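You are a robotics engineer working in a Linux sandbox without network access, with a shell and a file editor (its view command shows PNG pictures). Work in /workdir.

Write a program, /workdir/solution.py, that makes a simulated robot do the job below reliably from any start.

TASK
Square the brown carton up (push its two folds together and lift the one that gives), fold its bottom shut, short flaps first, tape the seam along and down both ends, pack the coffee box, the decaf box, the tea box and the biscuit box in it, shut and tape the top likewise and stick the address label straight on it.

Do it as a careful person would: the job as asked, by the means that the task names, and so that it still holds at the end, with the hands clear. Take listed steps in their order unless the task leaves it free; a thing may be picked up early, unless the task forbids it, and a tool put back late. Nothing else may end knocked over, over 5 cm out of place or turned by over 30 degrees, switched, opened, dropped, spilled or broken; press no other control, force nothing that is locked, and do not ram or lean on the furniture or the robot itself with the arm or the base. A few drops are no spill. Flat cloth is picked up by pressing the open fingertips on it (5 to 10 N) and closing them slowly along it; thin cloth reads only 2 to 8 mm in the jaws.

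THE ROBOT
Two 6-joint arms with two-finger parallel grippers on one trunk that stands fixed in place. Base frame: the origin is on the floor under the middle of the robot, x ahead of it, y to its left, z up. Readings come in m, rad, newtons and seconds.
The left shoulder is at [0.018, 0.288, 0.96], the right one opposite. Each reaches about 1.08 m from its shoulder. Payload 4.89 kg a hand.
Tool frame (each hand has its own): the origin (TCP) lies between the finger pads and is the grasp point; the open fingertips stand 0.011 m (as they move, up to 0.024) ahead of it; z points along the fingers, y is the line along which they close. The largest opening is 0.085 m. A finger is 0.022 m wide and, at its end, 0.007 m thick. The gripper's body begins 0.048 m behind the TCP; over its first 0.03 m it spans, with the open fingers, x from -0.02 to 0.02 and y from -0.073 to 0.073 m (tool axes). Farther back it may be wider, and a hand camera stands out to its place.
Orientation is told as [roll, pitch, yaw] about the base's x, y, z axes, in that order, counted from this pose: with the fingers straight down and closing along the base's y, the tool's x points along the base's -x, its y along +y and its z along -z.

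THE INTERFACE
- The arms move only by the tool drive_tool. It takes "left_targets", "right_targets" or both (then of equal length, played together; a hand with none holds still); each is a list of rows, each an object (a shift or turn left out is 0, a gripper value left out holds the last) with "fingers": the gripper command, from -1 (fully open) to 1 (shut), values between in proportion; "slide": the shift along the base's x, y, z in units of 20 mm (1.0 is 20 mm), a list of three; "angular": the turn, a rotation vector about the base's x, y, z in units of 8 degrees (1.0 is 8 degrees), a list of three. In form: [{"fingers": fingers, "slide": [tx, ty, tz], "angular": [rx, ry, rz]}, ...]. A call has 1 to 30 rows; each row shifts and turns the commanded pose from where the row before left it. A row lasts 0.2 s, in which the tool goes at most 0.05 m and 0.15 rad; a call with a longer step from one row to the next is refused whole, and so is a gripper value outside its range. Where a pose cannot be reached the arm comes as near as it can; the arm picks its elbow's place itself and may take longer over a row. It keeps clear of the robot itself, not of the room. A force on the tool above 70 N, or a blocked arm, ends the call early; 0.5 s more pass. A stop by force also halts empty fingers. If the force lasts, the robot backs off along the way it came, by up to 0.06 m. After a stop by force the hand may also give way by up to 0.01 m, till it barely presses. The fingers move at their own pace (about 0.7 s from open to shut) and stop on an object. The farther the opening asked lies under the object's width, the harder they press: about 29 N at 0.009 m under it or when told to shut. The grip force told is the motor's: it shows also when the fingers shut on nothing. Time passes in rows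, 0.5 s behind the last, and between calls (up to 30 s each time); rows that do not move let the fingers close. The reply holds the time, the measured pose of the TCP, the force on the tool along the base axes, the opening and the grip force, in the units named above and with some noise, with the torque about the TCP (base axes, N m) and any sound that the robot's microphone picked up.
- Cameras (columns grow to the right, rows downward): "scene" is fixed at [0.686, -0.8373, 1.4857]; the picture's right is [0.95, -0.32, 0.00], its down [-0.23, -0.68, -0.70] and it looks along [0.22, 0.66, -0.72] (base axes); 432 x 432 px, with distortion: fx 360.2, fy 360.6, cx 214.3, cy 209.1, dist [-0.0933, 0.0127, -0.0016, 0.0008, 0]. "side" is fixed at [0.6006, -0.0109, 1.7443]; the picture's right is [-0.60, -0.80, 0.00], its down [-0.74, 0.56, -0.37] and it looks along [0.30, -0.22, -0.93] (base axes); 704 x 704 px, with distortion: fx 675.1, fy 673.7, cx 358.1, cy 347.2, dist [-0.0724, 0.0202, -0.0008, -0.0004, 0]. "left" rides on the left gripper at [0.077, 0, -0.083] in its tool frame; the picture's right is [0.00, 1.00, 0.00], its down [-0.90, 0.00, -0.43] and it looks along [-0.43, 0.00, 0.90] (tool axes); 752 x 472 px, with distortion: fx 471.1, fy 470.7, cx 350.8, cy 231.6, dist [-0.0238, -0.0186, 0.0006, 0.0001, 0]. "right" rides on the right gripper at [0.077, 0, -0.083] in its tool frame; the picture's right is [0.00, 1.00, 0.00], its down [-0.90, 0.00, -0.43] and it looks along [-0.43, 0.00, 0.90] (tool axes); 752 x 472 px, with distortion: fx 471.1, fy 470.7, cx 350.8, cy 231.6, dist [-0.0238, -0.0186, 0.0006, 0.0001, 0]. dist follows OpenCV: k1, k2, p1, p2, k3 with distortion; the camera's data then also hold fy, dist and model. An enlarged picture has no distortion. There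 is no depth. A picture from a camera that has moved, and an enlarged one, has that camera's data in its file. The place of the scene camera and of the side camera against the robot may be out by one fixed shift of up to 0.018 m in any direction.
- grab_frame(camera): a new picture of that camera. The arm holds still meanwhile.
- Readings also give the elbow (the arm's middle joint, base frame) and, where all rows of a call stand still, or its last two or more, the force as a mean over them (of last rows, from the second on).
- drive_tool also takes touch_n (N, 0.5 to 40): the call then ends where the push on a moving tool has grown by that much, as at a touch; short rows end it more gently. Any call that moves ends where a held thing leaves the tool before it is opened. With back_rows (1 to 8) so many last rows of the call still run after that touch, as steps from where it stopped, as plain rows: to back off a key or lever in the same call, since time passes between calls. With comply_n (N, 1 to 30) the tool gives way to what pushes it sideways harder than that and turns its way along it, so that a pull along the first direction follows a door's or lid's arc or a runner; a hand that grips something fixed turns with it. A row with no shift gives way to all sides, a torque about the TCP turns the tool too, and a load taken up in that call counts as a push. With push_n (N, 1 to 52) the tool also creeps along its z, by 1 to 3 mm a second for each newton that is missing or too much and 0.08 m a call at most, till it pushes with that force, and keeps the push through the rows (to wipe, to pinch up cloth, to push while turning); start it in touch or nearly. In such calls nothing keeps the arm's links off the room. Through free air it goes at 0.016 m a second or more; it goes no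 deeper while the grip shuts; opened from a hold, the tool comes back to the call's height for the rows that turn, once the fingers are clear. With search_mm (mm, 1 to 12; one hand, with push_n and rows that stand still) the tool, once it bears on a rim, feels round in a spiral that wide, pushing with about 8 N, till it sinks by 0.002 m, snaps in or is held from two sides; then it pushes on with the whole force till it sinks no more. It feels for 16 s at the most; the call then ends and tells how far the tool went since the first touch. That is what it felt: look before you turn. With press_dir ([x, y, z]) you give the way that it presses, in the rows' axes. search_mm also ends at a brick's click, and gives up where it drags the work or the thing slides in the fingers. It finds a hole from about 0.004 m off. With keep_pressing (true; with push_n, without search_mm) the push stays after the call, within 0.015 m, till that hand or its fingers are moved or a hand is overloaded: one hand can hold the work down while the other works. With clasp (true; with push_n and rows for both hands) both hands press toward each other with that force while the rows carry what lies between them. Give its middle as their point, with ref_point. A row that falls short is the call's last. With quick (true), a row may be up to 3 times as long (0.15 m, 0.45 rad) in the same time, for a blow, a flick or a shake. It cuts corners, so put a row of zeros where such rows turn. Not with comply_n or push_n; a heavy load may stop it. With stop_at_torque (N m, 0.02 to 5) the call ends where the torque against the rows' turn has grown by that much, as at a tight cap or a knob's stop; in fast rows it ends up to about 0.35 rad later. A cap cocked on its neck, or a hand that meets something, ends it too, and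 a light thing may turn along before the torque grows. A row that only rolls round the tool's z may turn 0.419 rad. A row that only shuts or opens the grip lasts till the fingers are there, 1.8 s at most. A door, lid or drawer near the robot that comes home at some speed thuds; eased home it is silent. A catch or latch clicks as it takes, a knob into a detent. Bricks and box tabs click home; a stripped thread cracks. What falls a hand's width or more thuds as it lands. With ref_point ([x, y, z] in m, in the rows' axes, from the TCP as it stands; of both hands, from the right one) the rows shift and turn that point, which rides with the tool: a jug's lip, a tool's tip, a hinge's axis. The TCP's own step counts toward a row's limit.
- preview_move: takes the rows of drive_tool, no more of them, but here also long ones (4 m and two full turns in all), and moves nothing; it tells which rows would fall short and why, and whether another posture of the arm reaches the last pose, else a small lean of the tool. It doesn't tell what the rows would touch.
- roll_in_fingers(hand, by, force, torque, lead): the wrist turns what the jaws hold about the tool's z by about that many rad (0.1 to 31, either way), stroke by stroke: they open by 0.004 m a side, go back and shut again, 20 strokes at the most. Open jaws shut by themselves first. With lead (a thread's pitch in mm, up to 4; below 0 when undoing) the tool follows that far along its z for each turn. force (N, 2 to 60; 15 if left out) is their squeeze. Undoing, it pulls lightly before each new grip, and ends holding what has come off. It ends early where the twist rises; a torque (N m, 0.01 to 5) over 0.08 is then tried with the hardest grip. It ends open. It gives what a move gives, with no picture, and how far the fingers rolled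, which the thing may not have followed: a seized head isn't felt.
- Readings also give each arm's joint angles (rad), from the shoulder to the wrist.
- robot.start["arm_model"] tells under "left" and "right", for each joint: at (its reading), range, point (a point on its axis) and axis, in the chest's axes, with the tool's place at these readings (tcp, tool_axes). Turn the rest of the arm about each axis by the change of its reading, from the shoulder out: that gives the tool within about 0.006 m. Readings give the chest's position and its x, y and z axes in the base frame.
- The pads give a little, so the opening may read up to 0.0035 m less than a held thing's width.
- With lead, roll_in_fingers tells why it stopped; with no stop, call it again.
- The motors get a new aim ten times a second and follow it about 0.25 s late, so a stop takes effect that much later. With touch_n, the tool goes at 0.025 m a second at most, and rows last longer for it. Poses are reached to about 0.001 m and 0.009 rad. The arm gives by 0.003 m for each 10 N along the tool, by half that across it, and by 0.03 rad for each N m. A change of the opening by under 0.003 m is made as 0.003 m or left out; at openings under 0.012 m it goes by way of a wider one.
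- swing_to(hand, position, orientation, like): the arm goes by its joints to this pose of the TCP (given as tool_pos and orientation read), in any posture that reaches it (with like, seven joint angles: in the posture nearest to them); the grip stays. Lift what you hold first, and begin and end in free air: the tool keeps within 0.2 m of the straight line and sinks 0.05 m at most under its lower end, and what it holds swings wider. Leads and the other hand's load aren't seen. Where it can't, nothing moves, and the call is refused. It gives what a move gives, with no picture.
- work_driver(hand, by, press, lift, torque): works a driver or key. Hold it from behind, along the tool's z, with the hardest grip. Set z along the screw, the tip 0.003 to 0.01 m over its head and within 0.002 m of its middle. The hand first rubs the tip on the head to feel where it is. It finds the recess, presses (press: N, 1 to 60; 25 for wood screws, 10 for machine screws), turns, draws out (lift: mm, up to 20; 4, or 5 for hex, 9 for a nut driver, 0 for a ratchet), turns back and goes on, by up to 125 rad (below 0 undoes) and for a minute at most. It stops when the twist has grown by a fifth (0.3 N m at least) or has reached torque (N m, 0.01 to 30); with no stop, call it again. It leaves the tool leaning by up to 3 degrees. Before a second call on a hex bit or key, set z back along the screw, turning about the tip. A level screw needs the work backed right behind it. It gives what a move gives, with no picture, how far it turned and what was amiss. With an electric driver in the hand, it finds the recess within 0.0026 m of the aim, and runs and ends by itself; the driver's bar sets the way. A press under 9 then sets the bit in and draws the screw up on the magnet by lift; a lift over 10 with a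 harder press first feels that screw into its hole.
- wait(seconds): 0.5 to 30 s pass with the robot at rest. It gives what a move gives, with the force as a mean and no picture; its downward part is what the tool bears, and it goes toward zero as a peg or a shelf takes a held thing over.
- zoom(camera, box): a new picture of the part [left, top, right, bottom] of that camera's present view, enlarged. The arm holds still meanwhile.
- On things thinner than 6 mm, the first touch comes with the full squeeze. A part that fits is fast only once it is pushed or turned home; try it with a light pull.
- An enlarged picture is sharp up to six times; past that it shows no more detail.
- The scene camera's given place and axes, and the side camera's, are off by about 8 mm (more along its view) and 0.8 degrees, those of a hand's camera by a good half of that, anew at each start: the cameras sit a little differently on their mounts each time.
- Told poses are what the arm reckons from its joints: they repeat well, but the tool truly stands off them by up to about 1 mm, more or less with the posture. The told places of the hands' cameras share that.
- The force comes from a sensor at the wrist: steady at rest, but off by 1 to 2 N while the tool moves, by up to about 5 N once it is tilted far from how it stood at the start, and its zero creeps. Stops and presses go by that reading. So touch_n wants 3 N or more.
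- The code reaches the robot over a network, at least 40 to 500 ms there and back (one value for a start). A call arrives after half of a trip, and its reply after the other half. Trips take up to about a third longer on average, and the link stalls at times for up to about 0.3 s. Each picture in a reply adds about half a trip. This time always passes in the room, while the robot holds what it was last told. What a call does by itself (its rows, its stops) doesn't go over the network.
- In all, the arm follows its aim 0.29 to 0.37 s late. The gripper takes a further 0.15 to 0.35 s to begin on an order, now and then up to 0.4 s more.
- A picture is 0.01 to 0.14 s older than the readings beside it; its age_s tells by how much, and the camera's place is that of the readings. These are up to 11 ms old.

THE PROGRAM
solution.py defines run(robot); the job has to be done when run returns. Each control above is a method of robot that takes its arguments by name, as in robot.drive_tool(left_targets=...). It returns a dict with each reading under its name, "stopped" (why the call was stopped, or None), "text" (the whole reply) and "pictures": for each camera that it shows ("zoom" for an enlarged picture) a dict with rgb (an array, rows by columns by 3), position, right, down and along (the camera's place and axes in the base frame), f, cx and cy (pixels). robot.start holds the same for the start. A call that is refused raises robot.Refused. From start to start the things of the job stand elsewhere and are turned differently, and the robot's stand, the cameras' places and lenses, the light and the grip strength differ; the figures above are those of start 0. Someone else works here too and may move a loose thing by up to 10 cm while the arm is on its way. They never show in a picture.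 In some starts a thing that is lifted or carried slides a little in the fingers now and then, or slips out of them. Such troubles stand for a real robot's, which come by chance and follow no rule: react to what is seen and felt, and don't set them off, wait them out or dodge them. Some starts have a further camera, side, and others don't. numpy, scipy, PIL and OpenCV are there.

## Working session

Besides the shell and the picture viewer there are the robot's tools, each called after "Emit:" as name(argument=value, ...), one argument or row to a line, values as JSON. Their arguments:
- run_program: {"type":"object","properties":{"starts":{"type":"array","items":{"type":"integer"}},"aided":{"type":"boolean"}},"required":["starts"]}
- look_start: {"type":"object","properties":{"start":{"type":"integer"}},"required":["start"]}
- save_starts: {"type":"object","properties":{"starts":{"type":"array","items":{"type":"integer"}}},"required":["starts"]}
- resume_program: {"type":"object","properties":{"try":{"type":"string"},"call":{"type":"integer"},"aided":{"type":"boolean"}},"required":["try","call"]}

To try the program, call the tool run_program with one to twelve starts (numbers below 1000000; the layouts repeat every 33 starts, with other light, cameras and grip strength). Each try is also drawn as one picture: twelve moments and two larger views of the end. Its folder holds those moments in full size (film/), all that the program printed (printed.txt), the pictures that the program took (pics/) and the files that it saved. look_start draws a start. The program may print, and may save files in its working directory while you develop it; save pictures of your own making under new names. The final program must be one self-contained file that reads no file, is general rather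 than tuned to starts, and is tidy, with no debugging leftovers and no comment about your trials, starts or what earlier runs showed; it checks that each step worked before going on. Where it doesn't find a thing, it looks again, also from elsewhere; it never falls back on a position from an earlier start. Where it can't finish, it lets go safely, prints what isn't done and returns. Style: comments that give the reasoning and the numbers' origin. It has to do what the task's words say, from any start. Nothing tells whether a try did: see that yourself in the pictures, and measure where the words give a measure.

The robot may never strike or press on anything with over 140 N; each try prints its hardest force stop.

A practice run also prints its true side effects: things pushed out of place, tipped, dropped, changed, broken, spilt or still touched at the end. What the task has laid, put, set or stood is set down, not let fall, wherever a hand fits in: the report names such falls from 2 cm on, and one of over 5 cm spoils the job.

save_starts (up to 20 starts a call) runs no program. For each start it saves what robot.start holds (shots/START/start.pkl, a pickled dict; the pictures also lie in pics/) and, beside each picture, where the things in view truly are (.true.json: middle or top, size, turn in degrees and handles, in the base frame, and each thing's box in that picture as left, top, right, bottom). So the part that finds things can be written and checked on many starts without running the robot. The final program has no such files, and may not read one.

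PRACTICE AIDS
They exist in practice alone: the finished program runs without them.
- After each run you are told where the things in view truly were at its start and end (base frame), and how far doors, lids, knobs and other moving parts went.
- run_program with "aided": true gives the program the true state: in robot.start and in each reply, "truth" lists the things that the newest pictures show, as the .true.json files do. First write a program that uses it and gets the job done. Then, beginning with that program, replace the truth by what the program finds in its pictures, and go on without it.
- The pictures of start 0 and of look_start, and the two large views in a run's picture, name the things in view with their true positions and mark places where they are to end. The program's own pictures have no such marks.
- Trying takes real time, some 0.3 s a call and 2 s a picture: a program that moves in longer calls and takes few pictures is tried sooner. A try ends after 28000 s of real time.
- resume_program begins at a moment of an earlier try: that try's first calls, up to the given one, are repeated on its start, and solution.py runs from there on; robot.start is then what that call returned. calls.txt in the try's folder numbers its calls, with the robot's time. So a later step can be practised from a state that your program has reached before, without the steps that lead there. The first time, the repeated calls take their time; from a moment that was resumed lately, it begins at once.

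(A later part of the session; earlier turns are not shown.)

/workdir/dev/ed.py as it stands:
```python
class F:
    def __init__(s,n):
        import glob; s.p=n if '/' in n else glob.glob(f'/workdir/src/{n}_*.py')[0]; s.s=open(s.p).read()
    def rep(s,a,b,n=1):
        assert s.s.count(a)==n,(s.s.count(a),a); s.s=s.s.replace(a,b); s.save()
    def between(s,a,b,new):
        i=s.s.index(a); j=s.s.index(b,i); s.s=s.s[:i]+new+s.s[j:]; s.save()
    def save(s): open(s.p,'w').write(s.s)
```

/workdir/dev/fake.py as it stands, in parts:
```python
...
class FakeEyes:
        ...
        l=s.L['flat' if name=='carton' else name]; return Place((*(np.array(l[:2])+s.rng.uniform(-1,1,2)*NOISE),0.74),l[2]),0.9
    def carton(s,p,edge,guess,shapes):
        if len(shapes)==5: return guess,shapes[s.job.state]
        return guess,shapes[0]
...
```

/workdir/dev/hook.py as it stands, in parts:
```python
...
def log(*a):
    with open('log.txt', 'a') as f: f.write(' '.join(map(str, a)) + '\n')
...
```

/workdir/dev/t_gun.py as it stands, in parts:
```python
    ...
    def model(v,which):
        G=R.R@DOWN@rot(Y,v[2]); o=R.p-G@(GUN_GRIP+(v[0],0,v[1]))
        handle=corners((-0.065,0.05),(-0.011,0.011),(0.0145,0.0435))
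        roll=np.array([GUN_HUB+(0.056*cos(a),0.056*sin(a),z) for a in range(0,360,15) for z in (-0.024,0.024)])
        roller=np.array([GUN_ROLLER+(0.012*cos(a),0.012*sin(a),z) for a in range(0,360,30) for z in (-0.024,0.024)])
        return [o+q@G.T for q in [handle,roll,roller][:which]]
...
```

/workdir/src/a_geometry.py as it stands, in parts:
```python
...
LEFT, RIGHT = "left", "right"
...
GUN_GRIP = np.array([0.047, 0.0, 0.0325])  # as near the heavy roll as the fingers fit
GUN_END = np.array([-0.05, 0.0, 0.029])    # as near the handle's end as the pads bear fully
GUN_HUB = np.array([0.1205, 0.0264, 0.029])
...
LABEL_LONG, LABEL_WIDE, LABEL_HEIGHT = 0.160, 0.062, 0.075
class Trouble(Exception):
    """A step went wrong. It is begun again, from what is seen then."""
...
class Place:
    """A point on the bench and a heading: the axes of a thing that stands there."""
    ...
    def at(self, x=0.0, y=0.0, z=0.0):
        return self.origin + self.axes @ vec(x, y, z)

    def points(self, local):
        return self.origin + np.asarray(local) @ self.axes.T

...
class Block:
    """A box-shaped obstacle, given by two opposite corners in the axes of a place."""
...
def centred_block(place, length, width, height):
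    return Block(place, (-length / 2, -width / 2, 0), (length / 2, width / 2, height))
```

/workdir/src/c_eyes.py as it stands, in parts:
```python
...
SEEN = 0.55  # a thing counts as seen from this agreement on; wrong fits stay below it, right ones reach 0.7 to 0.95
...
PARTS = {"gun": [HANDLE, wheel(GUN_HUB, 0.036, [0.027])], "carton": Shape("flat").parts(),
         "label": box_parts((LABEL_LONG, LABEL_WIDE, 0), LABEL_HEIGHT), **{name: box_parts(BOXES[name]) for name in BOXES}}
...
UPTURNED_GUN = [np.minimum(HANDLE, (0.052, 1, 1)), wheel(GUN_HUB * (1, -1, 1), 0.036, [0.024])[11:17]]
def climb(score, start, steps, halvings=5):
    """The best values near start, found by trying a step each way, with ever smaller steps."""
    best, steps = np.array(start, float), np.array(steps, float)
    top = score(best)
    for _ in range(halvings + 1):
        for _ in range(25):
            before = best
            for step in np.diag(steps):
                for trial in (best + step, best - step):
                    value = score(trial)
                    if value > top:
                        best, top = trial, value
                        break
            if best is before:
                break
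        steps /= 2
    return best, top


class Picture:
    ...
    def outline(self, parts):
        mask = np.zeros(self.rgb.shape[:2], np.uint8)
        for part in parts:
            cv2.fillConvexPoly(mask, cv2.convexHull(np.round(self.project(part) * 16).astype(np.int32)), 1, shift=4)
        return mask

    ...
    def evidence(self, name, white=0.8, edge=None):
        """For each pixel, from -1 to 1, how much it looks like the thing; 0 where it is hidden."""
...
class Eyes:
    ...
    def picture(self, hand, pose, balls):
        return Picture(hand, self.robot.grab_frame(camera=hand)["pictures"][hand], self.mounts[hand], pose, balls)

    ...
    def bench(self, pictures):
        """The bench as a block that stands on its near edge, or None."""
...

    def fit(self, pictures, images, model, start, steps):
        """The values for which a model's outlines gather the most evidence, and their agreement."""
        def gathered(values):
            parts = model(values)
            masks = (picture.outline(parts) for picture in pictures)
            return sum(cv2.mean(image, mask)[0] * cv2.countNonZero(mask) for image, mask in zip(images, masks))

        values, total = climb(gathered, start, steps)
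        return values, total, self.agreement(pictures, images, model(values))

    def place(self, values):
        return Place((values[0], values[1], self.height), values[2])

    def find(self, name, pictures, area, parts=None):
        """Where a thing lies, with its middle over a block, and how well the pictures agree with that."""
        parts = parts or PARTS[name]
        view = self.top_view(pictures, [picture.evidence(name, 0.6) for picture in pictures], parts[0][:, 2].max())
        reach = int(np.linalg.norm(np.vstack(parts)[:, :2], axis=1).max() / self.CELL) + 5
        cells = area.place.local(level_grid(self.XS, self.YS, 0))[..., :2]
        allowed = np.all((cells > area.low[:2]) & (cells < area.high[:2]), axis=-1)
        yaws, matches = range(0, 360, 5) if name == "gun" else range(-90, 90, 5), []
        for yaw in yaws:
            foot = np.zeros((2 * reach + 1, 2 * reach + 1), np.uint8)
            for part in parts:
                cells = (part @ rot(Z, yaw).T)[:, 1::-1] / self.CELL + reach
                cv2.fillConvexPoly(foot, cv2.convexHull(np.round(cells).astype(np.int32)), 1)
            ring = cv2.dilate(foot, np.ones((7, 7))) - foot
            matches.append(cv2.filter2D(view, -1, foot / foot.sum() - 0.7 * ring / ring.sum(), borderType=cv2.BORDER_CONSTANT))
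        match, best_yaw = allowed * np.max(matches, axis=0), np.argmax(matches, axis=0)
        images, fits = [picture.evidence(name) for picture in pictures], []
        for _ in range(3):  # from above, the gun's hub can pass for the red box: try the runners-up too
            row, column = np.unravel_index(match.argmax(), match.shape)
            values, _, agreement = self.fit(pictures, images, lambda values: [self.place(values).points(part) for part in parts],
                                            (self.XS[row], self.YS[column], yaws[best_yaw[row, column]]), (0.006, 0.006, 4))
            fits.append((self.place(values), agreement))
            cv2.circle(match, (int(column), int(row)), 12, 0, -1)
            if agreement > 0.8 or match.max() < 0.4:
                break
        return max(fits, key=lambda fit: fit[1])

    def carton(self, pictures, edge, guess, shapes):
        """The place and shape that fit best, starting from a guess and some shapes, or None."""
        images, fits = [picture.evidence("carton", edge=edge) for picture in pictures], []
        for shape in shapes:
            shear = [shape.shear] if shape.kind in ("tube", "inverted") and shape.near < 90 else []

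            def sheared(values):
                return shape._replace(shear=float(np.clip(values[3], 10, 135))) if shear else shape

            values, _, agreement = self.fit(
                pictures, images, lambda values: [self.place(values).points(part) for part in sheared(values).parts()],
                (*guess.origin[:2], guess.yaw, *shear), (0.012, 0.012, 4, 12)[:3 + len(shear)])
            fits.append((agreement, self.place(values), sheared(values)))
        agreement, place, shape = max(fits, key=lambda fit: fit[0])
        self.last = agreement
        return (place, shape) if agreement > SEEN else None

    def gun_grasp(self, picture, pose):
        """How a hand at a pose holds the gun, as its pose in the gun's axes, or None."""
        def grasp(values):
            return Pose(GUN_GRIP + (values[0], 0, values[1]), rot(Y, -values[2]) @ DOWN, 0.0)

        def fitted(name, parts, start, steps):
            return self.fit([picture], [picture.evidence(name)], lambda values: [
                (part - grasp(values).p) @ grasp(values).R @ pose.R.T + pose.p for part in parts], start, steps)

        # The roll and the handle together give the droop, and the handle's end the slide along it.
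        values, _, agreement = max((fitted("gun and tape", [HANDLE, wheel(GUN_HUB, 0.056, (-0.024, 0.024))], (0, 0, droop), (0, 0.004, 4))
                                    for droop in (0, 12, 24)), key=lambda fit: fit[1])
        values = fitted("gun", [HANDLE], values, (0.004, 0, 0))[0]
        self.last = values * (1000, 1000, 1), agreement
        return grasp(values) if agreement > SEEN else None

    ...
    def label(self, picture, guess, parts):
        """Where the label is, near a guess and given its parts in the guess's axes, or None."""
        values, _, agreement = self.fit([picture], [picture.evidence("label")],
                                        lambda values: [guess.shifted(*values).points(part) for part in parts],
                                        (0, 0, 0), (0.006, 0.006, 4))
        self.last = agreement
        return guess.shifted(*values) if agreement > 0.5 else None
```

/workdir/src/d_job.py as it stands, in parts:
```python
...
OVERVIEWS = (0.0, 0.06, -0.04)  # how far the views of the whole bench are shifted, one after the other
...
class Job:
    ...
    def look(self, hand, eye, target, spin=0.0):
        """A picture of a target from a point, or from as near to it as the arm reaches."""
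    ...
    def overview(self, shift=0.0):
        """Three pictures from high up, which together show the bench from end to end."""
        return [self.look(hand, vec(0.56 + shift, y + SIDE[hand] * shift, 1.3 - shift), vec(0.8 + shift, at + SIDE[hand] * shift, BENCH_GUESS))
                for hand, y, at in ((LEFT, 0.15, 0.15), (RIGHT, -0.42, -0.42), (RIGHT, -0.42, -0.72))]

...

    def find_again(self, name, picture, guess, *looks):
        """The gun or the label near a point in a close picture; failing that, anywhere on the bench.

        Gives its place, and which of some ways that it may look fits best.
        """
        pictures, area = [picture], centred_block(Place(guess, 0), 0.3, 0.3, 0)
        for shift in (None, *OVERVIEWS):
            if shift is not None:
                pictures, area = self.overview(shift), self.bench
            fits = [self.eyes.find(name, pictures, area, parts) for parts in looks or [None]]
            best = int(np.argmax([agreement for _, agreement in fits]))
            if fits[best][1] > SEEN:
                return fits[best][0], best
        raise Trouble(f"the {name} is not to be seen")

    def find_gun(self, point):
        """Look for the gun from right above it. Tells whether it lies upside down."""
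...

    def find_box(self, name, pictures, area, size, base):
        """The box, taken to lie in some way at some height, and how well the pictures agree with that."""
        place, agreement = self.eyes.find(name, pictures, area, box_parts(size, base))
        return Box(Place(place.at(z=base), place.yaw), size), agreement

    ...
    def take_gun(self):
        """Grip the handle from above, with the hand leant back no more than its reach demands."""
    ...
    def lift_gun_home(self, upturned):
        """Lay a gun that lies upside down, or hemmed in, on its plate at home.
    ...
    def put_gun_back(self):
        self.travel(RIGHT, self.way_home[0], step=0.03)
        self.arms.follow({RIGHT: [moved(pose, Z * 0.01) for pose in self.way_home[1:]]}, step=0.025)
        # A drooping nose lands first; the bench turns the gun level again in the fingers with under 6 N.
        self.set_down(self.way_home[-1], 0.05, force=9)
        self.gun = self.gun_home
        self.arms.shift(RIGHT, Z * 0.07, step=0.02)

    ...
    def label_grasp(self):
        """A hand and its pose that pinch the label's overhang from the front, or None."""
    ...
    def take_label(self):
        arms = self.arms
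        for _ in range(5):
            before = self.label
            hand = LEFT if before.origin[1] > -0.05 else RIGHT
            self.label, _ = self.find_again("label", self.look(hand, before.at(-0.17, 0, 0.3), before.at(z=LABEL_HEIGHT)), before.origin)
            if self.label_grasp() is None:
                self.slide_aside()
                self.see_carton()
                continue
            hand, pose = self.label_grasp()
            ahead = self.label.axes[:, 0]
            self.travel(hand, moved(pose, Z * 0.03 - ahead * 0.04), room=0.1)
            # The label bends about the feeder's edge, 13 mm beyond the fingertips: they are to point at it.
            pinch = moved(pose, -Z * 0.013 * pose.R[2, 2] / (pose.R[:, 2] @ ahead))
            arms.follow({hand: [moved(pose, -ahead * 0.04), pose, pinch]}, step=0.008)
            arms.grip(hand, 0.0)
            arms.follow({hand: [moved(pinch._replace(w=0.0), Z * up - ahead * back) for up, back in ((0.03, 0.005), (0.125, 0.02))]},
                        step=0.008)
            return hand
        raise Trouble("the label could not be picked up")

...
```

Emit:
resume_program(
  try="runs/048_start65",
  call=388,
  aided=true,
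)

```text
start 65: the program ran to its end; ended at 1101 s after 27 calls; force stops 0; side effects: none; picture: runs/052_start65/film.png
truly, at the start (base frame, m): brown carton middle [0.724, -0.235, 0.742], turned -79.0 degrees; coffee box middle [0.917, 0.077, 0.761], turned -87.0 degrees; brown carton inside top [0.68, -0.243, 0.818], turned -79.0 degrees; decaf box middle [0.731, 0.104, 0.761], turned 114.0 degrees; tea box middle [0.904, -0.082, 0.76], turned 56.0 degrees; biscuit box middle [0.732, -0.044, 0.759], turned 60.0 degrees; address label middle [1.036, -0.046, 0.815], turned -111.0 degrees; brown carton left bottom flap middle [0.633, -0.217, 0.748], turned to 0.0 degrees (shut 90.0, open 0.0); brown carton front bottom flap middle [0.636, -0.252, 0.742], turned to 0.0 degrees (shut 90.0, open 0.0); brown carton back bottom flap middle [0.666, -0.399, 0.751], turned to 0.0 degrees (shut 90.0, open 0.0); brown carton left wall middle [0.717, -0.2, 0.748], turned to 2.0 degrees (shut 90.0, open 0.0); brown carton back wall middle [0.753, -0.382, 0.751], turned to 178.0 degrees (shut 90.0, open 0.0); brown carton left top flap middle [0.8, -0.183, 0.748], turned to 0.0 degrees (shut 90.0, open 0.0); brown carton front top flap middle [0.811, -0.217, 0.742], turned to 0.0 degrees (shut 90.0, open 0.0); brown carton back top flap middle [0.84, -0.364, 0.751], turned to 0.0 degrees (shut 90.0, open 0.0)
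truly, at the end (base frame, m): brown carton middle [0.803, -0.1, 0.792], turned -70.0 degrees; coffee box middle [0.714, -0.085, 0.768], turned 109.0 degrees; brown carton inside top [0.731, -0.126, 0.748], turned -70.0 degrees; decaf box middle [0.748, -0.172, 0.768], turned 110.0 degrees; tea box middle [0.717, -0.087, 0.809], turned 110.0 degrees; biscuit box middle [0.747, -0.172, 0.808], turned -71.0 degrees; address label middle [1.036, -0.046, 0.815], turned -111.0 degrees; red tape gun middle [0.926, -0.614, 0.769], turned 27.0 degrees
truly, parts that move: brown carton left bottom flap turns from 90 (shut) to 0 (open) degrees: 0 at the start, 0 to 0 on the way, 0 at the end; brown carton front bottom flap turns from 90 (shut) to 0 (open) degrees: 0 at the start, 0 to 90 on the way, 90 at the end; brown carton back bottom flap turns from 90 (shut) to 0 (open) degrees: 0 at the start, 0 to 0 on the way, 0 at the end; brown carton left wall turns from 90 (shut) to 0 (open) degrees: 2 at the start, 2 to 2 on the way, 2 at the end; brown carton back wall turns from 90 (shut) to 0 (open) degrees: 178 at the start, 91 to 178 on the way, 91 at the end; brown carton left top flap turns from 90 (shut) to 0 (open) degrees: 0 at the start, 0 to 0 on the way, 0 at the end; brown carton front top flap turns from 90 (shut) to 0 (open) degrees: 0 at the start, 0 to 41.5 on the way, 41.5 at the end; brown carton back top flap turns from 90 (shut) to 0 (open) degrees: 0 at the start, 0 to 43.1 on the way, 43.1 at the end
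```

```bash
cd /workdir && dev/l 90 | cut -c1-170
```

```text
/workdir/runs/052_start65/
[389] t1043 look>travel:943 R[911 -537 999]e[-0 0 0]F[-1 0 1]w84.9
[390] PIC right find_gun>look:967
   find gun (1.024 -0.417 306.2) err 1,-0,-0.8 0.95 [126 22 43]
   find gun (1.026 -0.419 307.1) err 3,-2,0.1 0.79 [104 22 43]
[391] t1046 look>travel:943 R[952 -454 999]e[0 1 -0]F[-1 -0 1]w84.9
[392] PIC right find_gun>look:967
   find gun (1.025 -0.416 306.5) err 2,1,-0.5 0.95 [126 22 43]
   find gun (1.030 -0.422 306.5) err 7,-5,-0.5 0.78 [104 22 43]
[393] t1051 grip_gun>travel:943 R[986 -362 826]e[0 1 -1]F[-1 0 0]w60.0
[394] t1054 slide_gun_>grip_gun:1574 R[995 -375 769]e[0 1 0]F[-1 0 1]w60.0
[395] t1056 take>grip:334 R[995 -375 769]e[0 1 0]F[-0 1 0]w22.1
[396] t1057 put_gun_ba>travel:943 R[995 -375 769]e[0 1 0]F[-3 1 2]w22.1T[6 -25 -3]
[397] t1062 slide_gun_>put_gun_ba:1640 R[816 -690 780]e[1 0 1]F[1 1 -3]w22.1T[-20 -8 -5]
[398] t1065 set_down>feel:339 R[816 -690 770]e[1 0 17]F[0 2 -0]w22.1T[-22 -29 10] >> TOUCH
[399] t1066 set_down>grip:334 R[816 -690 770]e[0 -0 0]F[0 0 -1]w50.4
[400] t1068 slide_gun_>put_gun_ba:1644 R[815 -690 839]e[-1 0 -1]F[-1 1 -1]w50.4
[401] t1070 look>travel:943 R[852 -638 986]e[-1 0 -1]F[-0 0 -1]w85.1
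[402] PIC right find_gun>look:967
   find gun (0.863 -0.667 27.4) err 3,-0,0.4 0.96 [126 22 43]
   find gun (0.850 -0.673 207.5) err -10,-6,0.5 0.87 [104 22 43]
[403] t1072 look>travel:943 R[856 -638 987]e[-0 -0 -0]F[-1 -0 -0]w85.1
[404] PIC right find_gun>look:967
   find gun (0.863 -0.667 27.5) err 2,-0,0.5 0.95 [126 22 43]
   find gun (0.848 -0.675 207.2) err -13,-8,0.2 0.84 [104 22 43]
[405] t1076 grip_gun>travel:943 R[904 -645 832]e[-0 1 -0]F[-1 0 -1]w50.4
[406] t1079 take_gun>grip_gun:1574 R[904 -645 773]e[0 0 0]F[-0 1 -0]w50.4
[407] t1082 take>grip:334 R[904 -645 773]e[0 0 0]F[-0 1 0]w22.1
[408] t1087 experiment>take_gun:1591 R[711 -547 895]e[-1 1 0]F[2 2 -5]w22.1T[6 24 -8]
[409] t1088 put_gun_ba>travel:943 R[711 -548 894]e[-1 0 -1]F[2 2 -4]w22.1T[7 24 -7]
[410] t1094 experiment>put_gun_ba:1640 R[900 -646 783]e[-1 0 0]F[-1 1 -5]w22.1T[-28 9 1]
[411] t1096 set_down>feel:339 R[901 -647 772]e[-0 -1 16]F[-1 0 -3]w22.1T[-6 -24 0] >> stopped in row 10 (right hand): the force on the tool change
[412] t1098 set_down>grip:334 R[901 -646 772]e[0 0 0]F[-0 -0 -0]w49.7
[413] t1099 experiment>put_gun_ba:1644 R[900 -646 842]e[-1 1 -0]F[-0 0 -1]w49.7
[414] t1101 look>travel:943 R[852 -637 986]e[-0 1 -1]F[-1 -0 -1]w85.1
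[415] PIC right find_gun>look:967
   find gun (0.860 -0.669 27.2) err 3,-1,0.2 0.95 [126 22 43]
   find gun (0.848 -0.675 207.6) err -10,-7,0.6 0.87 [104 22 43]
upturned False
```

```bash
cd /workdir && grep -m3 -n "PIC right see_carton\|PIC right overview" runs/048_start50/log.txt; cat > dev/e_fetch.py <<'E'
def experiment(job, spy):
    b=job.bench; job.bench=Block(b.place,(0,b.high[1]-1.3,-0.04),b.high)
    job.find_gun(job.gun.at(0.05))
    log('--- flip'); job.lift_gun_home(True)
    up=job.find_gun(job.gun.at(0.05)); log('upturned',up)
    job.overview()
    job.lift_gun_home(True)
    up=job.find_gun(job.gun.at(0.05)); log('upturned',up)
E
grep -n "PIC" runs/048_start50/log.txt | sed -n 7,16p
```

```text
15:[14] PIC right overview>look:956
45:[33] PIC right see_carton>look:956
57:[44] PIC right see_carton>look:956
31:[20] PIC right move_box>take_box:1094
43:[31] PIC left see_carton>look:956
45:[33] PIC right see_carton>look:956
55:[42] PIC left see_carton>look:956
57:[44] PIC right see_carton>look:956
75:[61] PIC left see_carton>look:956
77:[63] PIC right see_carton>look:956
86:[71] PIC left see_carton>look:956
88:[73] PIC right see_carton>look:956
92:[75] PIC left see_carton>look:956
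```

```bash
cd /workdir && python3 dev/build.py dev --pic 048_start50 33 --exp dev/e_fetch.py
```

```text
resume /workdir/runs/048_start50 call 33
```

Emit:
resume_program(
  try="runs/048_start50",
  call=33,
  aided=true,
)

```text
start 50: the program ran to its end; ended at 158 s after 22 calls; force stops 0; side effects: none; picture: runs/053_start50/film.png
truly, at the start (base frame, m): brown carton middle [0.78, -0.151, 0.742], turned -103.0 degrees; coffee box middle [0.737, 0.061, 0.761], turned -173.0 degrees; brown carton inside top [0.737, -0.141, 0.818], turned -103.0 degrees; decaf box middle [0.755, 0.196, 0.761], turned -64.0 degrees; tea box middle [0.831, 0.324, 0.76], turned -58.0 degrees; biscuit box middle [0.944, 0.309, 0.759], turned 1.0 degrees; address label middle [0.919, 0.127, 0.815], turned -77.0 degrees; brown carton back bottom flap middle [0.659, -0.277, 0.751], turned to 0.0 degrees (shut 90.0, open 0.0); brown carton front bottom flap middle [0.694, -0.131, 0.742], turned to 0.0 degrees (shut 90.0, open 0.0); brown carton right bottom flap middle [0.654, -0.312, 0.744], turned to -0.0 degrees (shut 90.0, open 0.0); brown carton left bottom flap middle [0.706, -0.097, 0.748], turned to 0.0 degrees (shut 90.0, open 0.0); brown carton back wall middle [0.745, -0.297, 0.751], turned to 178.0 degrees (shut 90.0, open 0.0); brown carton right wall middle [0.737, -0.332, 0.744], turned to 2.0 degrees (shut 90.0, open 0.0); brown carton left wall middle [0.788, -0.117, 0.748], turned to 2.0 degrees (shut 90.0, open 0.0); brown carton back top flap middle [0.832, -0.318, 0.751], turned to 0.0 degrees (shut 90.0, open 0.0); brown carton front top flap middle [0.866, -0.172, 0.742], turned to 0.0 degrees (shut 90.0, open 0.0)
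truly, at the end (base frame, m): brown carton middle [0.78, -0.151, 0.742], turned -103.0 degrees; coffee box middle [0.73, -0.528, 0.761], turned 178.0 degrees; brown carton inside top [0.737, -0.141, 0.818], turned -103.0 degrees; decaf box middle [0.802, 0.245, 0.761], turned -63.0 degrees; tea box middle [0.831, 0.324, 0.76], turned -58.0 degrees; biscuit box middle [0.944, 0.309, 0.759], turned 1.0 degrees; address label middle [0.919, 0.127, 0.815], turned -77.0 degrees; red tape gun middle [0.95, -0.531, 0.768], turned 15.0 degrees; brown carton right top flap middle [0.82, -0.351, 0.744], turned to -0.0 degrees (shut 90.0, open 0.0); brown carton right wall middle [0.737, -0.332, 0.744], turned to 2.0 degrees (shut 90.0, open 0.0); brown carton back top flap middle [0.832, -0.318, 0.751], turned to 0.0 degrees (shut 90.0, open 0.0); brown carton left bottom flap middle [0.706, -0.097, 0.748], turned to 0.0 degrees (shut 90.0, open 0.0); brown carton front bottom flap middle [0.694, -0.131, 0.742], turned to 0.0 degrees (shut 90.0, open 0.0); brown carton back wall middle [0.745, -0.297, 0.751], turned to 178.0 degrees (shut 90.0, open 0.0); brown carton left wall middle [0.788, -0.117, 0.748], turned to 2.0 degrees (shut 90.0, open 0.0); brown carton right bottom flap middle [0.654, -0.312, 0.744], turned to -0.0 degrees (shut 90.0, open 0.0)
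truly, parts that move: brown carton back bottom flap turns from 90 (shut) to 0 (open) degrees: 0 at the start, 0 to 0 on the way, 0 at the end; brown carton front bottom flap turns from 90 (shut) to 0 (open) degrees: 0 at the start, 0 to 0 on the way, 0 at the end; brown carton right bottom flap turns from 90 (shut) to 0 (open) degrees: -0 at the start, -0 to -0 on the way, -0 at the end; brown carton left bottom flap turns from 90 (shut) to 0 (open) degrees: 0 at the start, 0 to 0 on the way, 0 at the end; brown carton back wall turns from 90 (shut) to 0 (open) degrees: 178 at the start, 178 to 178 on the way, 178 at the end; brown carton right wall turns from 90 (shut) to 0 (open) degrees: 2 at the start, 2 to 2 on the way, 2 at the end; brown carton left wall turns from 90 (shut) to 0 (open) degrees: 2 at the start, 2 to 2 on the way, 2 at the end; brown carton back top flap turns from 90 (shut) to 0 (open) degrees: 0 at the start, 0 to 0 on the way, 0 at the end
```

```bash
cd /workdir && dev/l 90 | cut -c1-150; python3 dev/mont.py last 3 600
```

```text
/workdir/runs/053_start50/
[34] t100 look>travel:943 R[891 -546 982]e[-0 0 0]F[-0 -1 1]w85.3
[35] PIC right find_gun>look:967
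   find gun (0.870 -0.545 -0.6) err -1,-1,0.4 0.97 [126 22 43]
   find gun (0.869 -0.545 -1.0) err -2,-1,0.0 0.82 [104 22 43]
--- flip
[36] t105 grip_gun>travel:943 R[820 -544 829]e[0 0 0]F[0 -0 0]w60.5
[37] t108 lift_gun_h>grip_gun:1574 R[820 -544 770]e[1 0 1]F[0 -1 1]w60.5
[38] t110 take>grip:334 R[820 -544 770]e[1 0 1]F[-2 -1 4]w22.1
[39] t115 experiment>lift_gun_h:1635 R[820 -545 1088]e[0 -0 -1]F[0 -0 -4]w22.1T[-2 0 1]
[40] t122 put_gun_ba>travel:943 R[822 -556 1088]e[1 -1 -1]F[-1 -1 -4]w22.1T[16 -4 2]
[41] t124 put_gun_ba>travel:943 R[822 -558 1088]e[1 -0 -1]F[0 -1 -4]w22.1T[23 8 1]
[42] t130 lift_gun_h>put_gun_ba:1640 R[843 -553 888]e[1 0 -1]F[-1 0 -2]w22.1T[12 -27 -7]
[43] t133 lift_gun_h>put_gun_ba:1640 R[824 -558 793]e[3 0 14]F[1 4 26]w22.1T[14 -22 26]
[44] t134 set_down>feel:339 R[823 -559 793]e[2 -0 40]F[1 -0 2]w22.1T[14 -31 18] >> TOUCH
[45] t137 set_down>grip:334 R[823 -558 793]e[-0 0 0]F[-0 -0 -0]w50.3
[46] t138 lift_gun_h>put_gun_ba:1644 R[822 -559 862]e[-1 0 -1]F[-1 -1 -1]w50.7
[47] t145 look>travel:943 R[898 -556 957]e[-1 -0 -1]F[0 -1 -0]w85.3
[48] t147 look>travel:943 R[889 -546 981]e[-2 0 -1]F[0 -1 -0]w85.3
[49] PIC right find_gun>look:967
   find gun (0.860 -0.541 194.9) err -14,31,-0.1 0.91 [126 22 43]
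   find gun (0.862 -0.541 15.5) err -12,32,0.5 0.83 [104 22 43]
[50] t151 look>travel:943 R[781 -554 981]e[-2 0 -1]F[1 -1 1]w85.3
[51] PIC right find_gun>look:967
   find gun (0.861 -0.541 14.0) err -12,31,-1.0 0.47 [126 22 43]
   find gun (0.865 -0.540 15.0) err -8,32,0.0 0.82 [104 22 43]
[52] t154 look>travel:943 R[883 -527 981]e[-1 0 -1]F[-0 -1 1]w85.3
[53] PIC right find_gun>look:967
   find gun (0.858 -0.540 194.2) err -15,32,-0.8 0.88 [126 22 43]
   find gun (0.860 -0.539 15.1) err -12,32,0.1 0.81 [104 22 43]
[54] t158 look>travel:943 R[779 -552 981]e[-2 0 -1]F[1 -1 0]w85.3
[55] PIC right find_gun>look:967
   find gun (0.856 -0.539 14.0) err -16,32,-1.0 0.47 [126 22 43]
   find gun (0.863 -0.538 14.8) err -9,34,-0.2 0.83 [104 22 43]
Traceback (most recent call last):
  File "solution.py", line 2038, in run
    if 'experiment' in globals(): experiment(job, spy)
                                  ~~~~~~~~~~^^^^^^^^^^
  File "solution.py", line 2049, in experiment
    up=job.find_gun(job.gun.at(0.05)); log('upturned',up)
  File "solution.py", line 1035, in find_gun
    raise Trouble("the tape gun is not seen clearly")
sol.Trouble: the tape gun is not seen clearly

/workdir/runs/053_start50 6
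```

View /workdir/m.png

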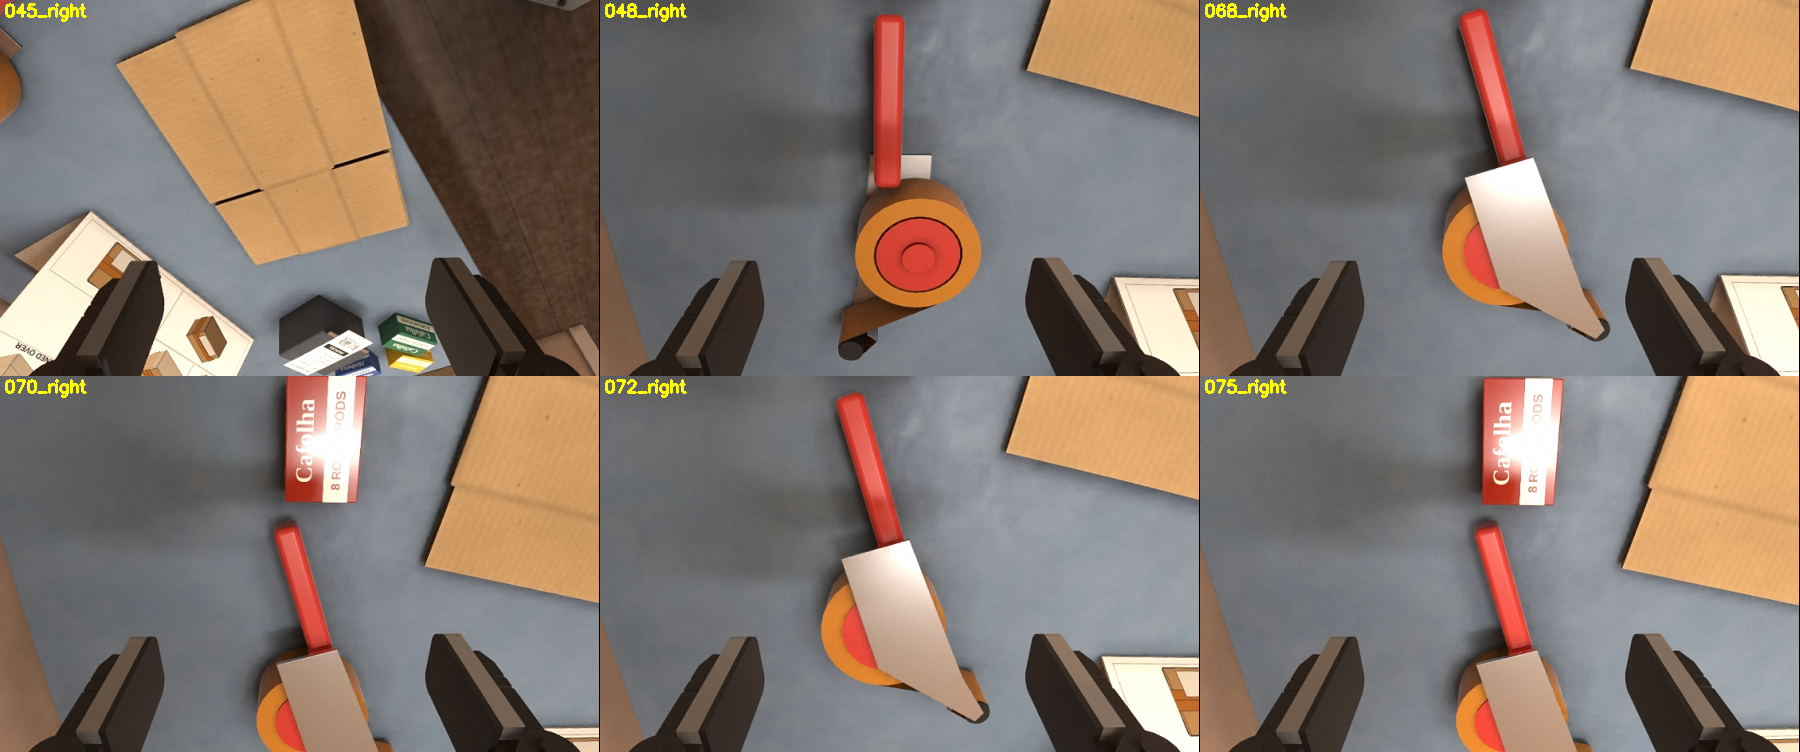

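```bash
cd /workdir && python3 - <<'E'
exec(open('/workdir/dev/ed.py').read())
d=F('d')
d.between('''    def find_again(self, name, picture, guess, *looks):''','''    def find_box(self''','''    def views(self, picture, point):
        """A close picture and the bench round a point in it; then, for as long as is needed, views of all the bench."""
        yield [picture], centred_block(Place(point, 0), 0.3, 0.3, 0)
        for shift in OVERVIEWS:
            yield self.overview(shift), self.bench

    def find_label(self):
        hand, before = LEFT if self.label.origin[1] > -0.05 else RIGHT, self.label
        for pictures, area in self.views(self.look(hand, before.at(-0.17, 0, 0.3), before.at(z=LABEL_HEIGHT)), before.origin):
            place, agreement = self.eyes.find("label", pictures, area)
            if agreement > SEEN:
                return place
        raise Trouble("the label is not to be seen")

    def find_gun(self, point):
        """Look for the gun, in the end from right above it. Tells whether it lies upside down."""
        for _ in range(4):
            below = Place((*point[:2], self.eyes.height), 0)
            views = self.views(self.look(RIGHT, below.at(-0.1, 0, 0.33), below.at(0.03)), below.origin)
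            found = next(filter(None, itertools.starmap(self.eyes.gun, views)), None)
            if found is None:
                break
            self.gun, upturned = found
            point = self.gun.at(0.05)
            if np.linalg.norm(point - below.origin) < 0.03:
                return upturned
        raise Trouble("the tape gun is not to be seen")

''')
d.between('''            before = self.label
            hand = LEFT if before.origin[1] > -0.05 else RIGHT''','''            if self.label_grasp() is None:''','''            self.label = self.find_label()
''')
c=F('c')
c.between('''    def fit(self, pictures, images, model, start, steps):''','''    def place(self, values):''','''    def gathered(self, pictures, images, parts):
        """The sum of the evidence within an outline."""
        masks = (picture.outline(parts) for picture in pictures)
        return sum(cv2.mean(image, mask)[0] * cv2.countNonZero(mask) for image, mask in zip(images, masks))

    def fit(self, pictures, images, model, start, steps):
        """The values for which a model's outlines gather the most evidence, and their agreement."""
        values = climb(lambda values: self.gathered(pictures, images, model(values)), start, steps)
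        return values, self.agreement(pictures, images, model(values))

''')
c.rep('return best, top','return best')
c.s=c.s.replace('values, _, agreement = self.fit(','values, agreement = self.fit('); c.save()
c.rep('values, _, agreement = max((fitted(','values, _, agreement = max((fitted(')
E
grep -n "fitted\|self.fit\|climb" src/c_eyes.py
```

```text
99:def climb(score, start, steps, halvings=5):
282:        values = climb(lambda values: self.gathered(pictures, images, model(values)), start, steps)
307:            values, agreement = self.fit(pictures, images, lambda values: [self.place(values).points(part) for part in parts],
324:            values, agreement = self.fit(
337:        def fitted(name, parts, start, steps):
338:            return self.fit([picture], [picture.evidence(name)], lambda values: [
342:        values, _, agreement = max((fitted("gun and tape", [HANDLE, wheel(GUN_HUB, 0.056, (-0.024, 0.024))], (0, 0, droop), (0, 0.004, 4))
344:        values = fitted("gun", [HANDLE], values, (0.004, 0, 0))[0]
371:        values, agreement = self.fit([picture], [picture.evidence("label")],
```

```bash
cd /workdir && python3 - <<'E'
exec(open('/workdir/dev/ed.py').read())
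c=F('c')
c.rep('''        values = climb(lambda values: self.gathered(pictures, images, model(values)), start, steps)
        return values, self.agreement(pictures, images, model(values))''','''        values, total = climb(lambda values: self.gathered(pictures, images, model(values)), start, steps)
        return values, total, self.agreement(pictures, images, model(values))''')
c.rep('''        steps /= 2
    return best
''','''        steps /= 2
    return best, top
''')
c.s=c.s.replace('values, agreement = self.fit(','values, _, agreement = self.fit('); c.save()
c.rep('''    def carton(self, pictures, edge, guess, shapes):''','''    def gun(self, pictures, area):
        """Where the gun lies and whether upside down, or None. The way that accounts for more of its red wins."""
        images, fits = [picture.evidence("gun") for picture in pictures], []
        for upturned, parts in ((False, PARTS["gun"]), (True, UPTURNED_GUN)):
            place, agreement = self.find("gun", pictures, area, parts)
            if agreement > SEEN:
                fits.append((self.gathered(pictures, images, [place.points(part) for part in parts]), place, upturned))
        return max(fits, key=lambda fit: fit[0])[1:] if fits else None

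    def carton(self, pictures, edge, guess, shapes):''')
a=F('a')
a.rep('''GUN_END = np.array([-0.05, 0.0, 0.029])    # as near the handle's end as the pads bear fully''','''GUN_END = np.array([-0.04, 0.0, 0.028])    # near enough to the handle's end for that to swing past the palm''')
f=F('/workdir/dev/fake.py')
f.rep('''    def carton(s,p''','''    def gun(s,p,area): return Place((*s.L['gun'][:2],0.74),s.L['gun'][2]),False
    def carton(s,p''')
E
python3 dev/build.py dev --pic 053_start50 49 --exp dev/e_fetch.py; cat > dev/e_fetch.py <<'E'
def experiment(job, spy):
    job.gun=job.gun_home
    job.take_gun(); job.put_gun_back()
    up=job.find_gun(job.gun.at(0.05)); log('upturned',up)
    job.lift_gun_home(True)
    log(job.eyes.gun(job.overview(),job.bench), job.bench.low, job.eyes.bench(job.overview()).low)
    job.take_gun(); job.put_gun_back()
E
python3 dev/build.py dev --pic 053_start50 49 --exp dev/e_fetch.py
```

```text
resume /workdir/runs/053_start50 call 49
resume /workdir/runs/053_start50 call 49
```

Emit:
resume_program(
  try="runs/053_start50",
  call=49,
  aided=true,
)

```text
start 50: the program ran to its end; ended at 362 s after 76 calls; force stops 0; side effects: none; picture: runs/054_start50/film.png
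truly, at the start (base frame, m): brown carton middle [0.78, -0.151, 0.742], turned -103.0 degrees; coffee box middle [0.737, 0.061, 0.761], turned -173.0 degrees; brown carton inside top [0.737, -0.141, 0.818], turned -103.0 degrees; decaf box middle [0.755, 0.196, 0.761], turned -64.0 degrees; tea box middle [0.831, 0.324, 0.76], turned -58.0 degrees; biscuit box middle [0.944, 0.309, 0.759], turned 1.0 degrees; address label middle [0.919, 0.127, 0.815], turned -77.0 degrees; brown carton back bottom flap middle [0.659, -0.277, 0.751], turned to 0.0 degrees (shut 90.0, open 0.0); brown carton front bottom flap middle [0.694, -0.131, 0.742], turned to 0.0 degrees (shut 90.0, open 0.0); brown carton right bottom flap middle [0.654, -0.312, 0.744], turned to -0.0 degrees (shut 90.0, open 0.0); brown carton left bottom flap middle [0.706, -0.097, 0.748], turned to 0.0 degrees (shut 90.0, open 0.0); brown carton back wall middle [0.745, -0.297, 0.751], turned to 178.0 degrees (shut 90.0, open 0.0); brown carton right wall middle [0.737, -0.332, 0.744], turned to 2.0 degrees (shut 90.0, open 0.0); brown carton left wall middle [0.788, -0.117, 0.748], turned to 2.0 degrees (shut 90.0, open 0.0); brown carton back top flap middle [0.832, -0.318, 0.751], turned to 0.0 degrees (shut 90.0, open 0.0); brown carton front top flap middle [0.866, -0.172, 0.742], turned to 0.0 degrees (shut 90.0, open 0.0)
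truly, at the end (base frame, m): brown carton middle [0.78, -0.151, 0.742], turned -103.0 degrees; coffee box middle [0.73, -0.528, 0.761], turned 178.0 degrees; brown carton inside top [0.737, -0.141, 0.818], turned -103.0 degrees; decaf box middle [0.802, 0.245, 0.761], turned -63.0 degrees; tea box middle [0.831, 0.324, 0.76], turned -58.0 degrees; biscuit box middle [0.944, 0.309, 0.759], turned 1.0 degrees; address label middle [0.919, 0.127, 0.815], turned -77.0 degrees; red tape gun middle [0.956, -0.528, 0.769], turned 0.0 degrees; brown carton right top flap middle [0.82, -0.351, 0.744], turned to -0.0 degrees (shut 90.0, open 0.0); brown carton back top flap middle [0.832, -0.318, 0.751], turned to 0.0 degrees (shut 90.0, open 0.0); brown carton right wall middle [0.737, -0.332, 0.744], turned to 2.0 degrees (shut 90.0, open 0.0); brown carton back wall middle [0.745, -0.297, 0.751], turned to 178.0 degrees (shut 90.0, open 0.0); brown carton right bottom flap middle [0.654, -0.312, 0.744], turned to -0.0 degrees (shut 90.0, open 0.0); brown carton back bottom flap middle [0.659, -0.277, 0.751], turned to 0.0 degrees (shut 90.0, open 0.0); brown carton front top flap middle [0.866, -0.172, 0.742], turned to 0.0 degrees (shut 90.0, open 0.0); brown carton left top flap middle [0.871, -0.137, 0.748], turned to 0.0 degrees (shut 90.0, open 0.0)
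truly, parts that move: brown carton back bottom flap turns from 90 (shut) to 0 (open) degrees: 0 at the start, 0 to 0 on the way, 0 at the end; brown carton front bottom flap turns from 90 (shut) to 0 (open) degrees: 0 at the start, 0 to 0 on the way, 0 at the end; brown carton right bottom flap turns from 90 (shut) to 0 (open) degrees: -0 at the start, -0 to -0 on the way, -0 at the end; brown carton left bottom flap turns from 90 (shut) to 0 (open) degrees: 0 at the start, 0 to 0 on the way, 0 at the end; brown carton back wall turns from 90 (shut) to 0 (open) degrees: 178 at the start, 178 to 178 on the way, 178 at the end; brown carton right wall turns from 90 (shut) to 0 (open) degrees: 2 at the start, 2 to 2 on the way, 2 at the end; brown carton left wall turns from 90 (shut) to 0 (open) degrees: 2 at the start, 2 to 2 on the way, 2 at the end; brown carton back top flap turns from 90 (shut) to 0 (open) degrees: 0 at the start, 0 to 0 on the way, 0 at the end
```

```bash
cd /workdir && dev/l 120 | grep -v "look>travel\|PIC" | cut -c1-150
```

```text
/workdir/runs/054_start50/
   find gun (0.853 -0.544 194.9) err -21,30,-0.1 0.9 [126 22 43]
   find gun (0.864 -0.541 15.2) err -10,33,0.2 0.83 [104 22 43]
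[52] t152 grip_gun>travel:952 R[824 -552 828]e[-1 -1 -0]F[0 -1 0]w60.5
[53] t156 lift_gun_h>grip_gun:1585 R[824 -552 768]e[-1 -1 -1]F[0 -1 0]w60.5
[54] t158 take>grip:334 R[824 -552 768]e[-1 -0 -0]F[0 0 1]w22.1
[55] t162 take_gun>lift_gun_h:1646 R[824 -552 1078]e[-2 -0 0]F[0 -1 -5]w22.1T[18 27 -1]
[56] t170 put_gun_ba>travel:952 R[828 -554 1078]e[-2 0 0]F[0 -1 -5]w22.1T[27 -13 2]
[57] t172 put_gun_ba>travel:952 R[829 -556 1079]e[-2 0 1]F[0 -0 -3]w22.1T[10 -26 0]
[58] t179 lift_gun_h>put_gun_ba:1651 R[848 -551 885]e[-3 -0 1]F[-1 -1 -1]w22.1T[-19 -54 -5]
[59] t182 lift_gun_h>put_gun_ba:1651 R[829 -556 788]e[-2 -0 10]F[-2 0 15]w22.1T[13 -52 9]
[60] t183 set_down>feel:339 R[830 -556 789]e[-1 -0 37]F[0 1 3]w22.1T[-13 -20 11] >> TOUCH
[61] t186 set_down>grip:334 R[830 -556 789]e[-0 0 0]F[-1 -1 -0]w50.7
[62] t187 lift_gun_h>put_gun_ba:1655 R[830 -556 857]e[-0 -0 -1]F[-0 -0 -1]w50.7
   find gun (0.876 -0.545 14.2) err -1,-1,0.2 0.98 [126 22 43]
   find gun (0.882 -0.544 14.0) err 6,-0,0.0 0.79 [104 22 43]
[66] t199 grip_gun>travel:952 R[920 -534 831]e[-1 0 -2]F[0 -1 0]w50.3
[67] t203 take_gun>grip_gun:1585 R[920 -533 770]e[-1 1 -3]F[0 -1 1]w50.3
[68] t205 take>grip:334 R[920 -533 770]e[-1 1 -2]F[1 -0 1]w22.1
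[69] t211 experiment>take_gun:1602 R[707 -483 893]e[-1 1 -2]F[-1 -1 -5]w22.1T[26 0 7]
[70] t212 put_gun_ba>travel:952 R[707 -500 893]e[-1 1 -2]F[-1 0 -5]w22.1T[19 0 -6]
[71] t218 experiment>put_gun_ba:1651 R[917 -546 782]e[0 0 -0]F[0 -1 -2]w22.1T[-13 -9 -9]
[72] t220 set_down>feel:339 R[917 -546 770]e[-0 0 14]F[-0 -1 -1]w22.1T[15 -6 0] >> TOUCH
[73] t222 set_down>grip:334 R[917 -546 770]e[0 0 0]F[0 -1 1]w49.6
[74] t223 experiment>put_gun_ba:1655 R[916 -546 841]e[-0 0 0]F[0 -1 -1]w49.6
   find gun (0.871 -0.546 -0.2) err -0,0,-0.2 0.97 [126 22 43]
   find gun (0.871 -0.546 -0.8) err -1,-0,-0.8 0.82 [104 22 43]
upturned False
[77] t229 grip_gun>travel:952 R[831 -546 828]e[-0 0 0]F[0 -1 1]w60.5
[78] t233 lift_gun_h>grip_gun:1585 R[831 -545 768]e[-0 1 0]F[0 -1 0]w60.5
[79] t234 take>grip:334 R[831 -545 768]e[-1 1 0]F[1 -0 0]w21.8
[80] t239 experiment>lift_gun_h:1646 R[831 -545 1079]e[-0 0 1]F[0 -1 -5]w22.1T[6 -1 0]
[81] t246 put_gun_ba>travel:952 R[831 -554 1079]e[0 -0 1]F[0 -1 -4]w22.1T[23 5 0]
[82] t248 put_gun_ba>travel:952 R[831 -556 1079]e[-0 -0 1]F[0 -1 -4]w22.1T[21 9 0]
[83] t255 lift_gun_h>put_gun_ba:1651 R[852 -550 884]e[1 0 1]F[-1 0 -2]w22.1T[14 -17 1]
[84] t257 lift_gun_h>put_gun_ba:1651 R[833 -555 794]e[2 0 16]F[-1 4 27]w22.1T[-4 -36 43]
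[85] t259 set_down>feel:339 R[833 -556 792]e[2 -0 40]F[-0 1 -1]w22.1T[3 -7 21] >> TOUCH
[86] t260 set_down>grip:334 R[832 -556 792]e[-1 0 0]F[-1 -0 0]w50.3
[87] t262 lift_gun_h>put_gun_ba:1655 R[831 -556 863]e[-1 0 1]F[-0 -0 -1]w50.3
   find gun (0.747 -0.546 356.8) err -127,32,-18.2 0.57 [126 22 43]
   find gun (0.862 -0.538 14.0) err -12,39,-1.0 0.89 [104 22 43]
   bench ((0.628 0.000 0.0), array([ 0.   , -0.828, -0.04 ]), array([0.8  , 0.468, 0.   ]))
((0.862 -0.538 14.0), True) [ 0.    -0.832 -0.04 ] [ 0.    -0.828 -0.04 ]
   find gun (0.855 -0.536 193.4) err -14,33,-0.6 0.91 [126 22 43]
   find gun (0.858 -0.535 14.0) err -11,34,0.0 0.83 [104 22 43]
[103] t290 grip_gun>travel:952 R[819 -545 829]e[-1 0 1]F[0 -0 -0]w60.5
[104] t294 lift_gun_h>grip_gun:1585 R[819 -545 769]e[-1 -0 1]F[-0 -1 0]w60.5
[105] t295 take>grip:334 R[819 -545 769]e[-1 -0 1]F[1 -0 0]w22.1
[106] t300 take_gun>lift_gun_h:1646 R[818 -546 1079]e[-1 -1 1]F[-0 -1 -4]w22.1T[16 25 1]
[107] t307 put_gun_ba>travel:952 R[828 -554 1080]e[-0 -1 2]F[0 -0 -4]w22.1T[23 -18 1]
[108] t311 put_gun_ba>travel:952 R[830 -558 1080]e[-1 -2 2]F[0 -1 -4]w22.1T[9 -26 3]
[109] t318 lift_gun_h>put_gun_ba:1651 R[850 -552 886]e[-1 -2 2]F[-2 0 -0]w22.1T[-17 -49 -1]
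[110] t320 lift_gun_h>put_gun_ba:1651 R[831 -558 787]e[-0 -2 9]F[-0 -0 11]w22.1T[-2 -52 6]
[111] t322 set_down>feel:339 R[830 -558 788]e[-1 -2 36]F[1 0 1]w22.1T[-18 -10 6] >> TOUCH
[112] t324 set_down>grip:334 R[831 -558 788]e[1 -0 -0]F[-0 -0 -0]w50.7
[113] t326 lift_gun_h>put_gun_ba:1655 R[832 -558 857]e[1 0 -1]F[-0 0 -1]w50.7
   find gun (0.881 -0.545 13.8) err -0,-0,-0.2 0.97 [126 22 43]
   find gun (0.888 -0.544 13.8) err 6,1,-0.2 0.8 [104 22 43]
[117] t338 grip_gun>travel:952 R[928 -533 831]e[1 1 -1]F[0 -1 0]w50.3
[118] t342 take_gun>grip_gun:1585 R[928 -533 771]e[1 1 -1]F[0 -0 0]w50.3
[119] t343 take>grip:334 R[928 -533 772]e[1 1 -1]F[0 -1 -0]w22.1
[120] t349 experiment>take_gun:1602 R[709 -484 893]e[1 1 -1]F[-1 0 -5]w22.1T[21 -4 1]
[121] t350 put_gun_ba>travel:952 R[710 -501 894]e[2 0 -1]F[-1 1 -5]w22.1T[17 -4 -14]
[122] t356 experiment>put_gun_ba:1651 R[918 -546 782]e[1 1 -1]F[1 -0 -4]w22.1T[-1 37 2]
[123] t359 set_down>feel:339 R[918 -546 771]e[1 1 15]F[0 -1 -2]w22.1T[5 4 -5] >> stopped in row 10 (right hand): the force on the tool change
[124] t360 set_down>grip:334 R[918 -546 772]e[1 -0 0]F[0 -0 0]w49.6
[125] t362 experiment>put_gun_ba:1655 R[918 -546 841]e[0 0 -0]F[0 0 -0]w49.6
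```

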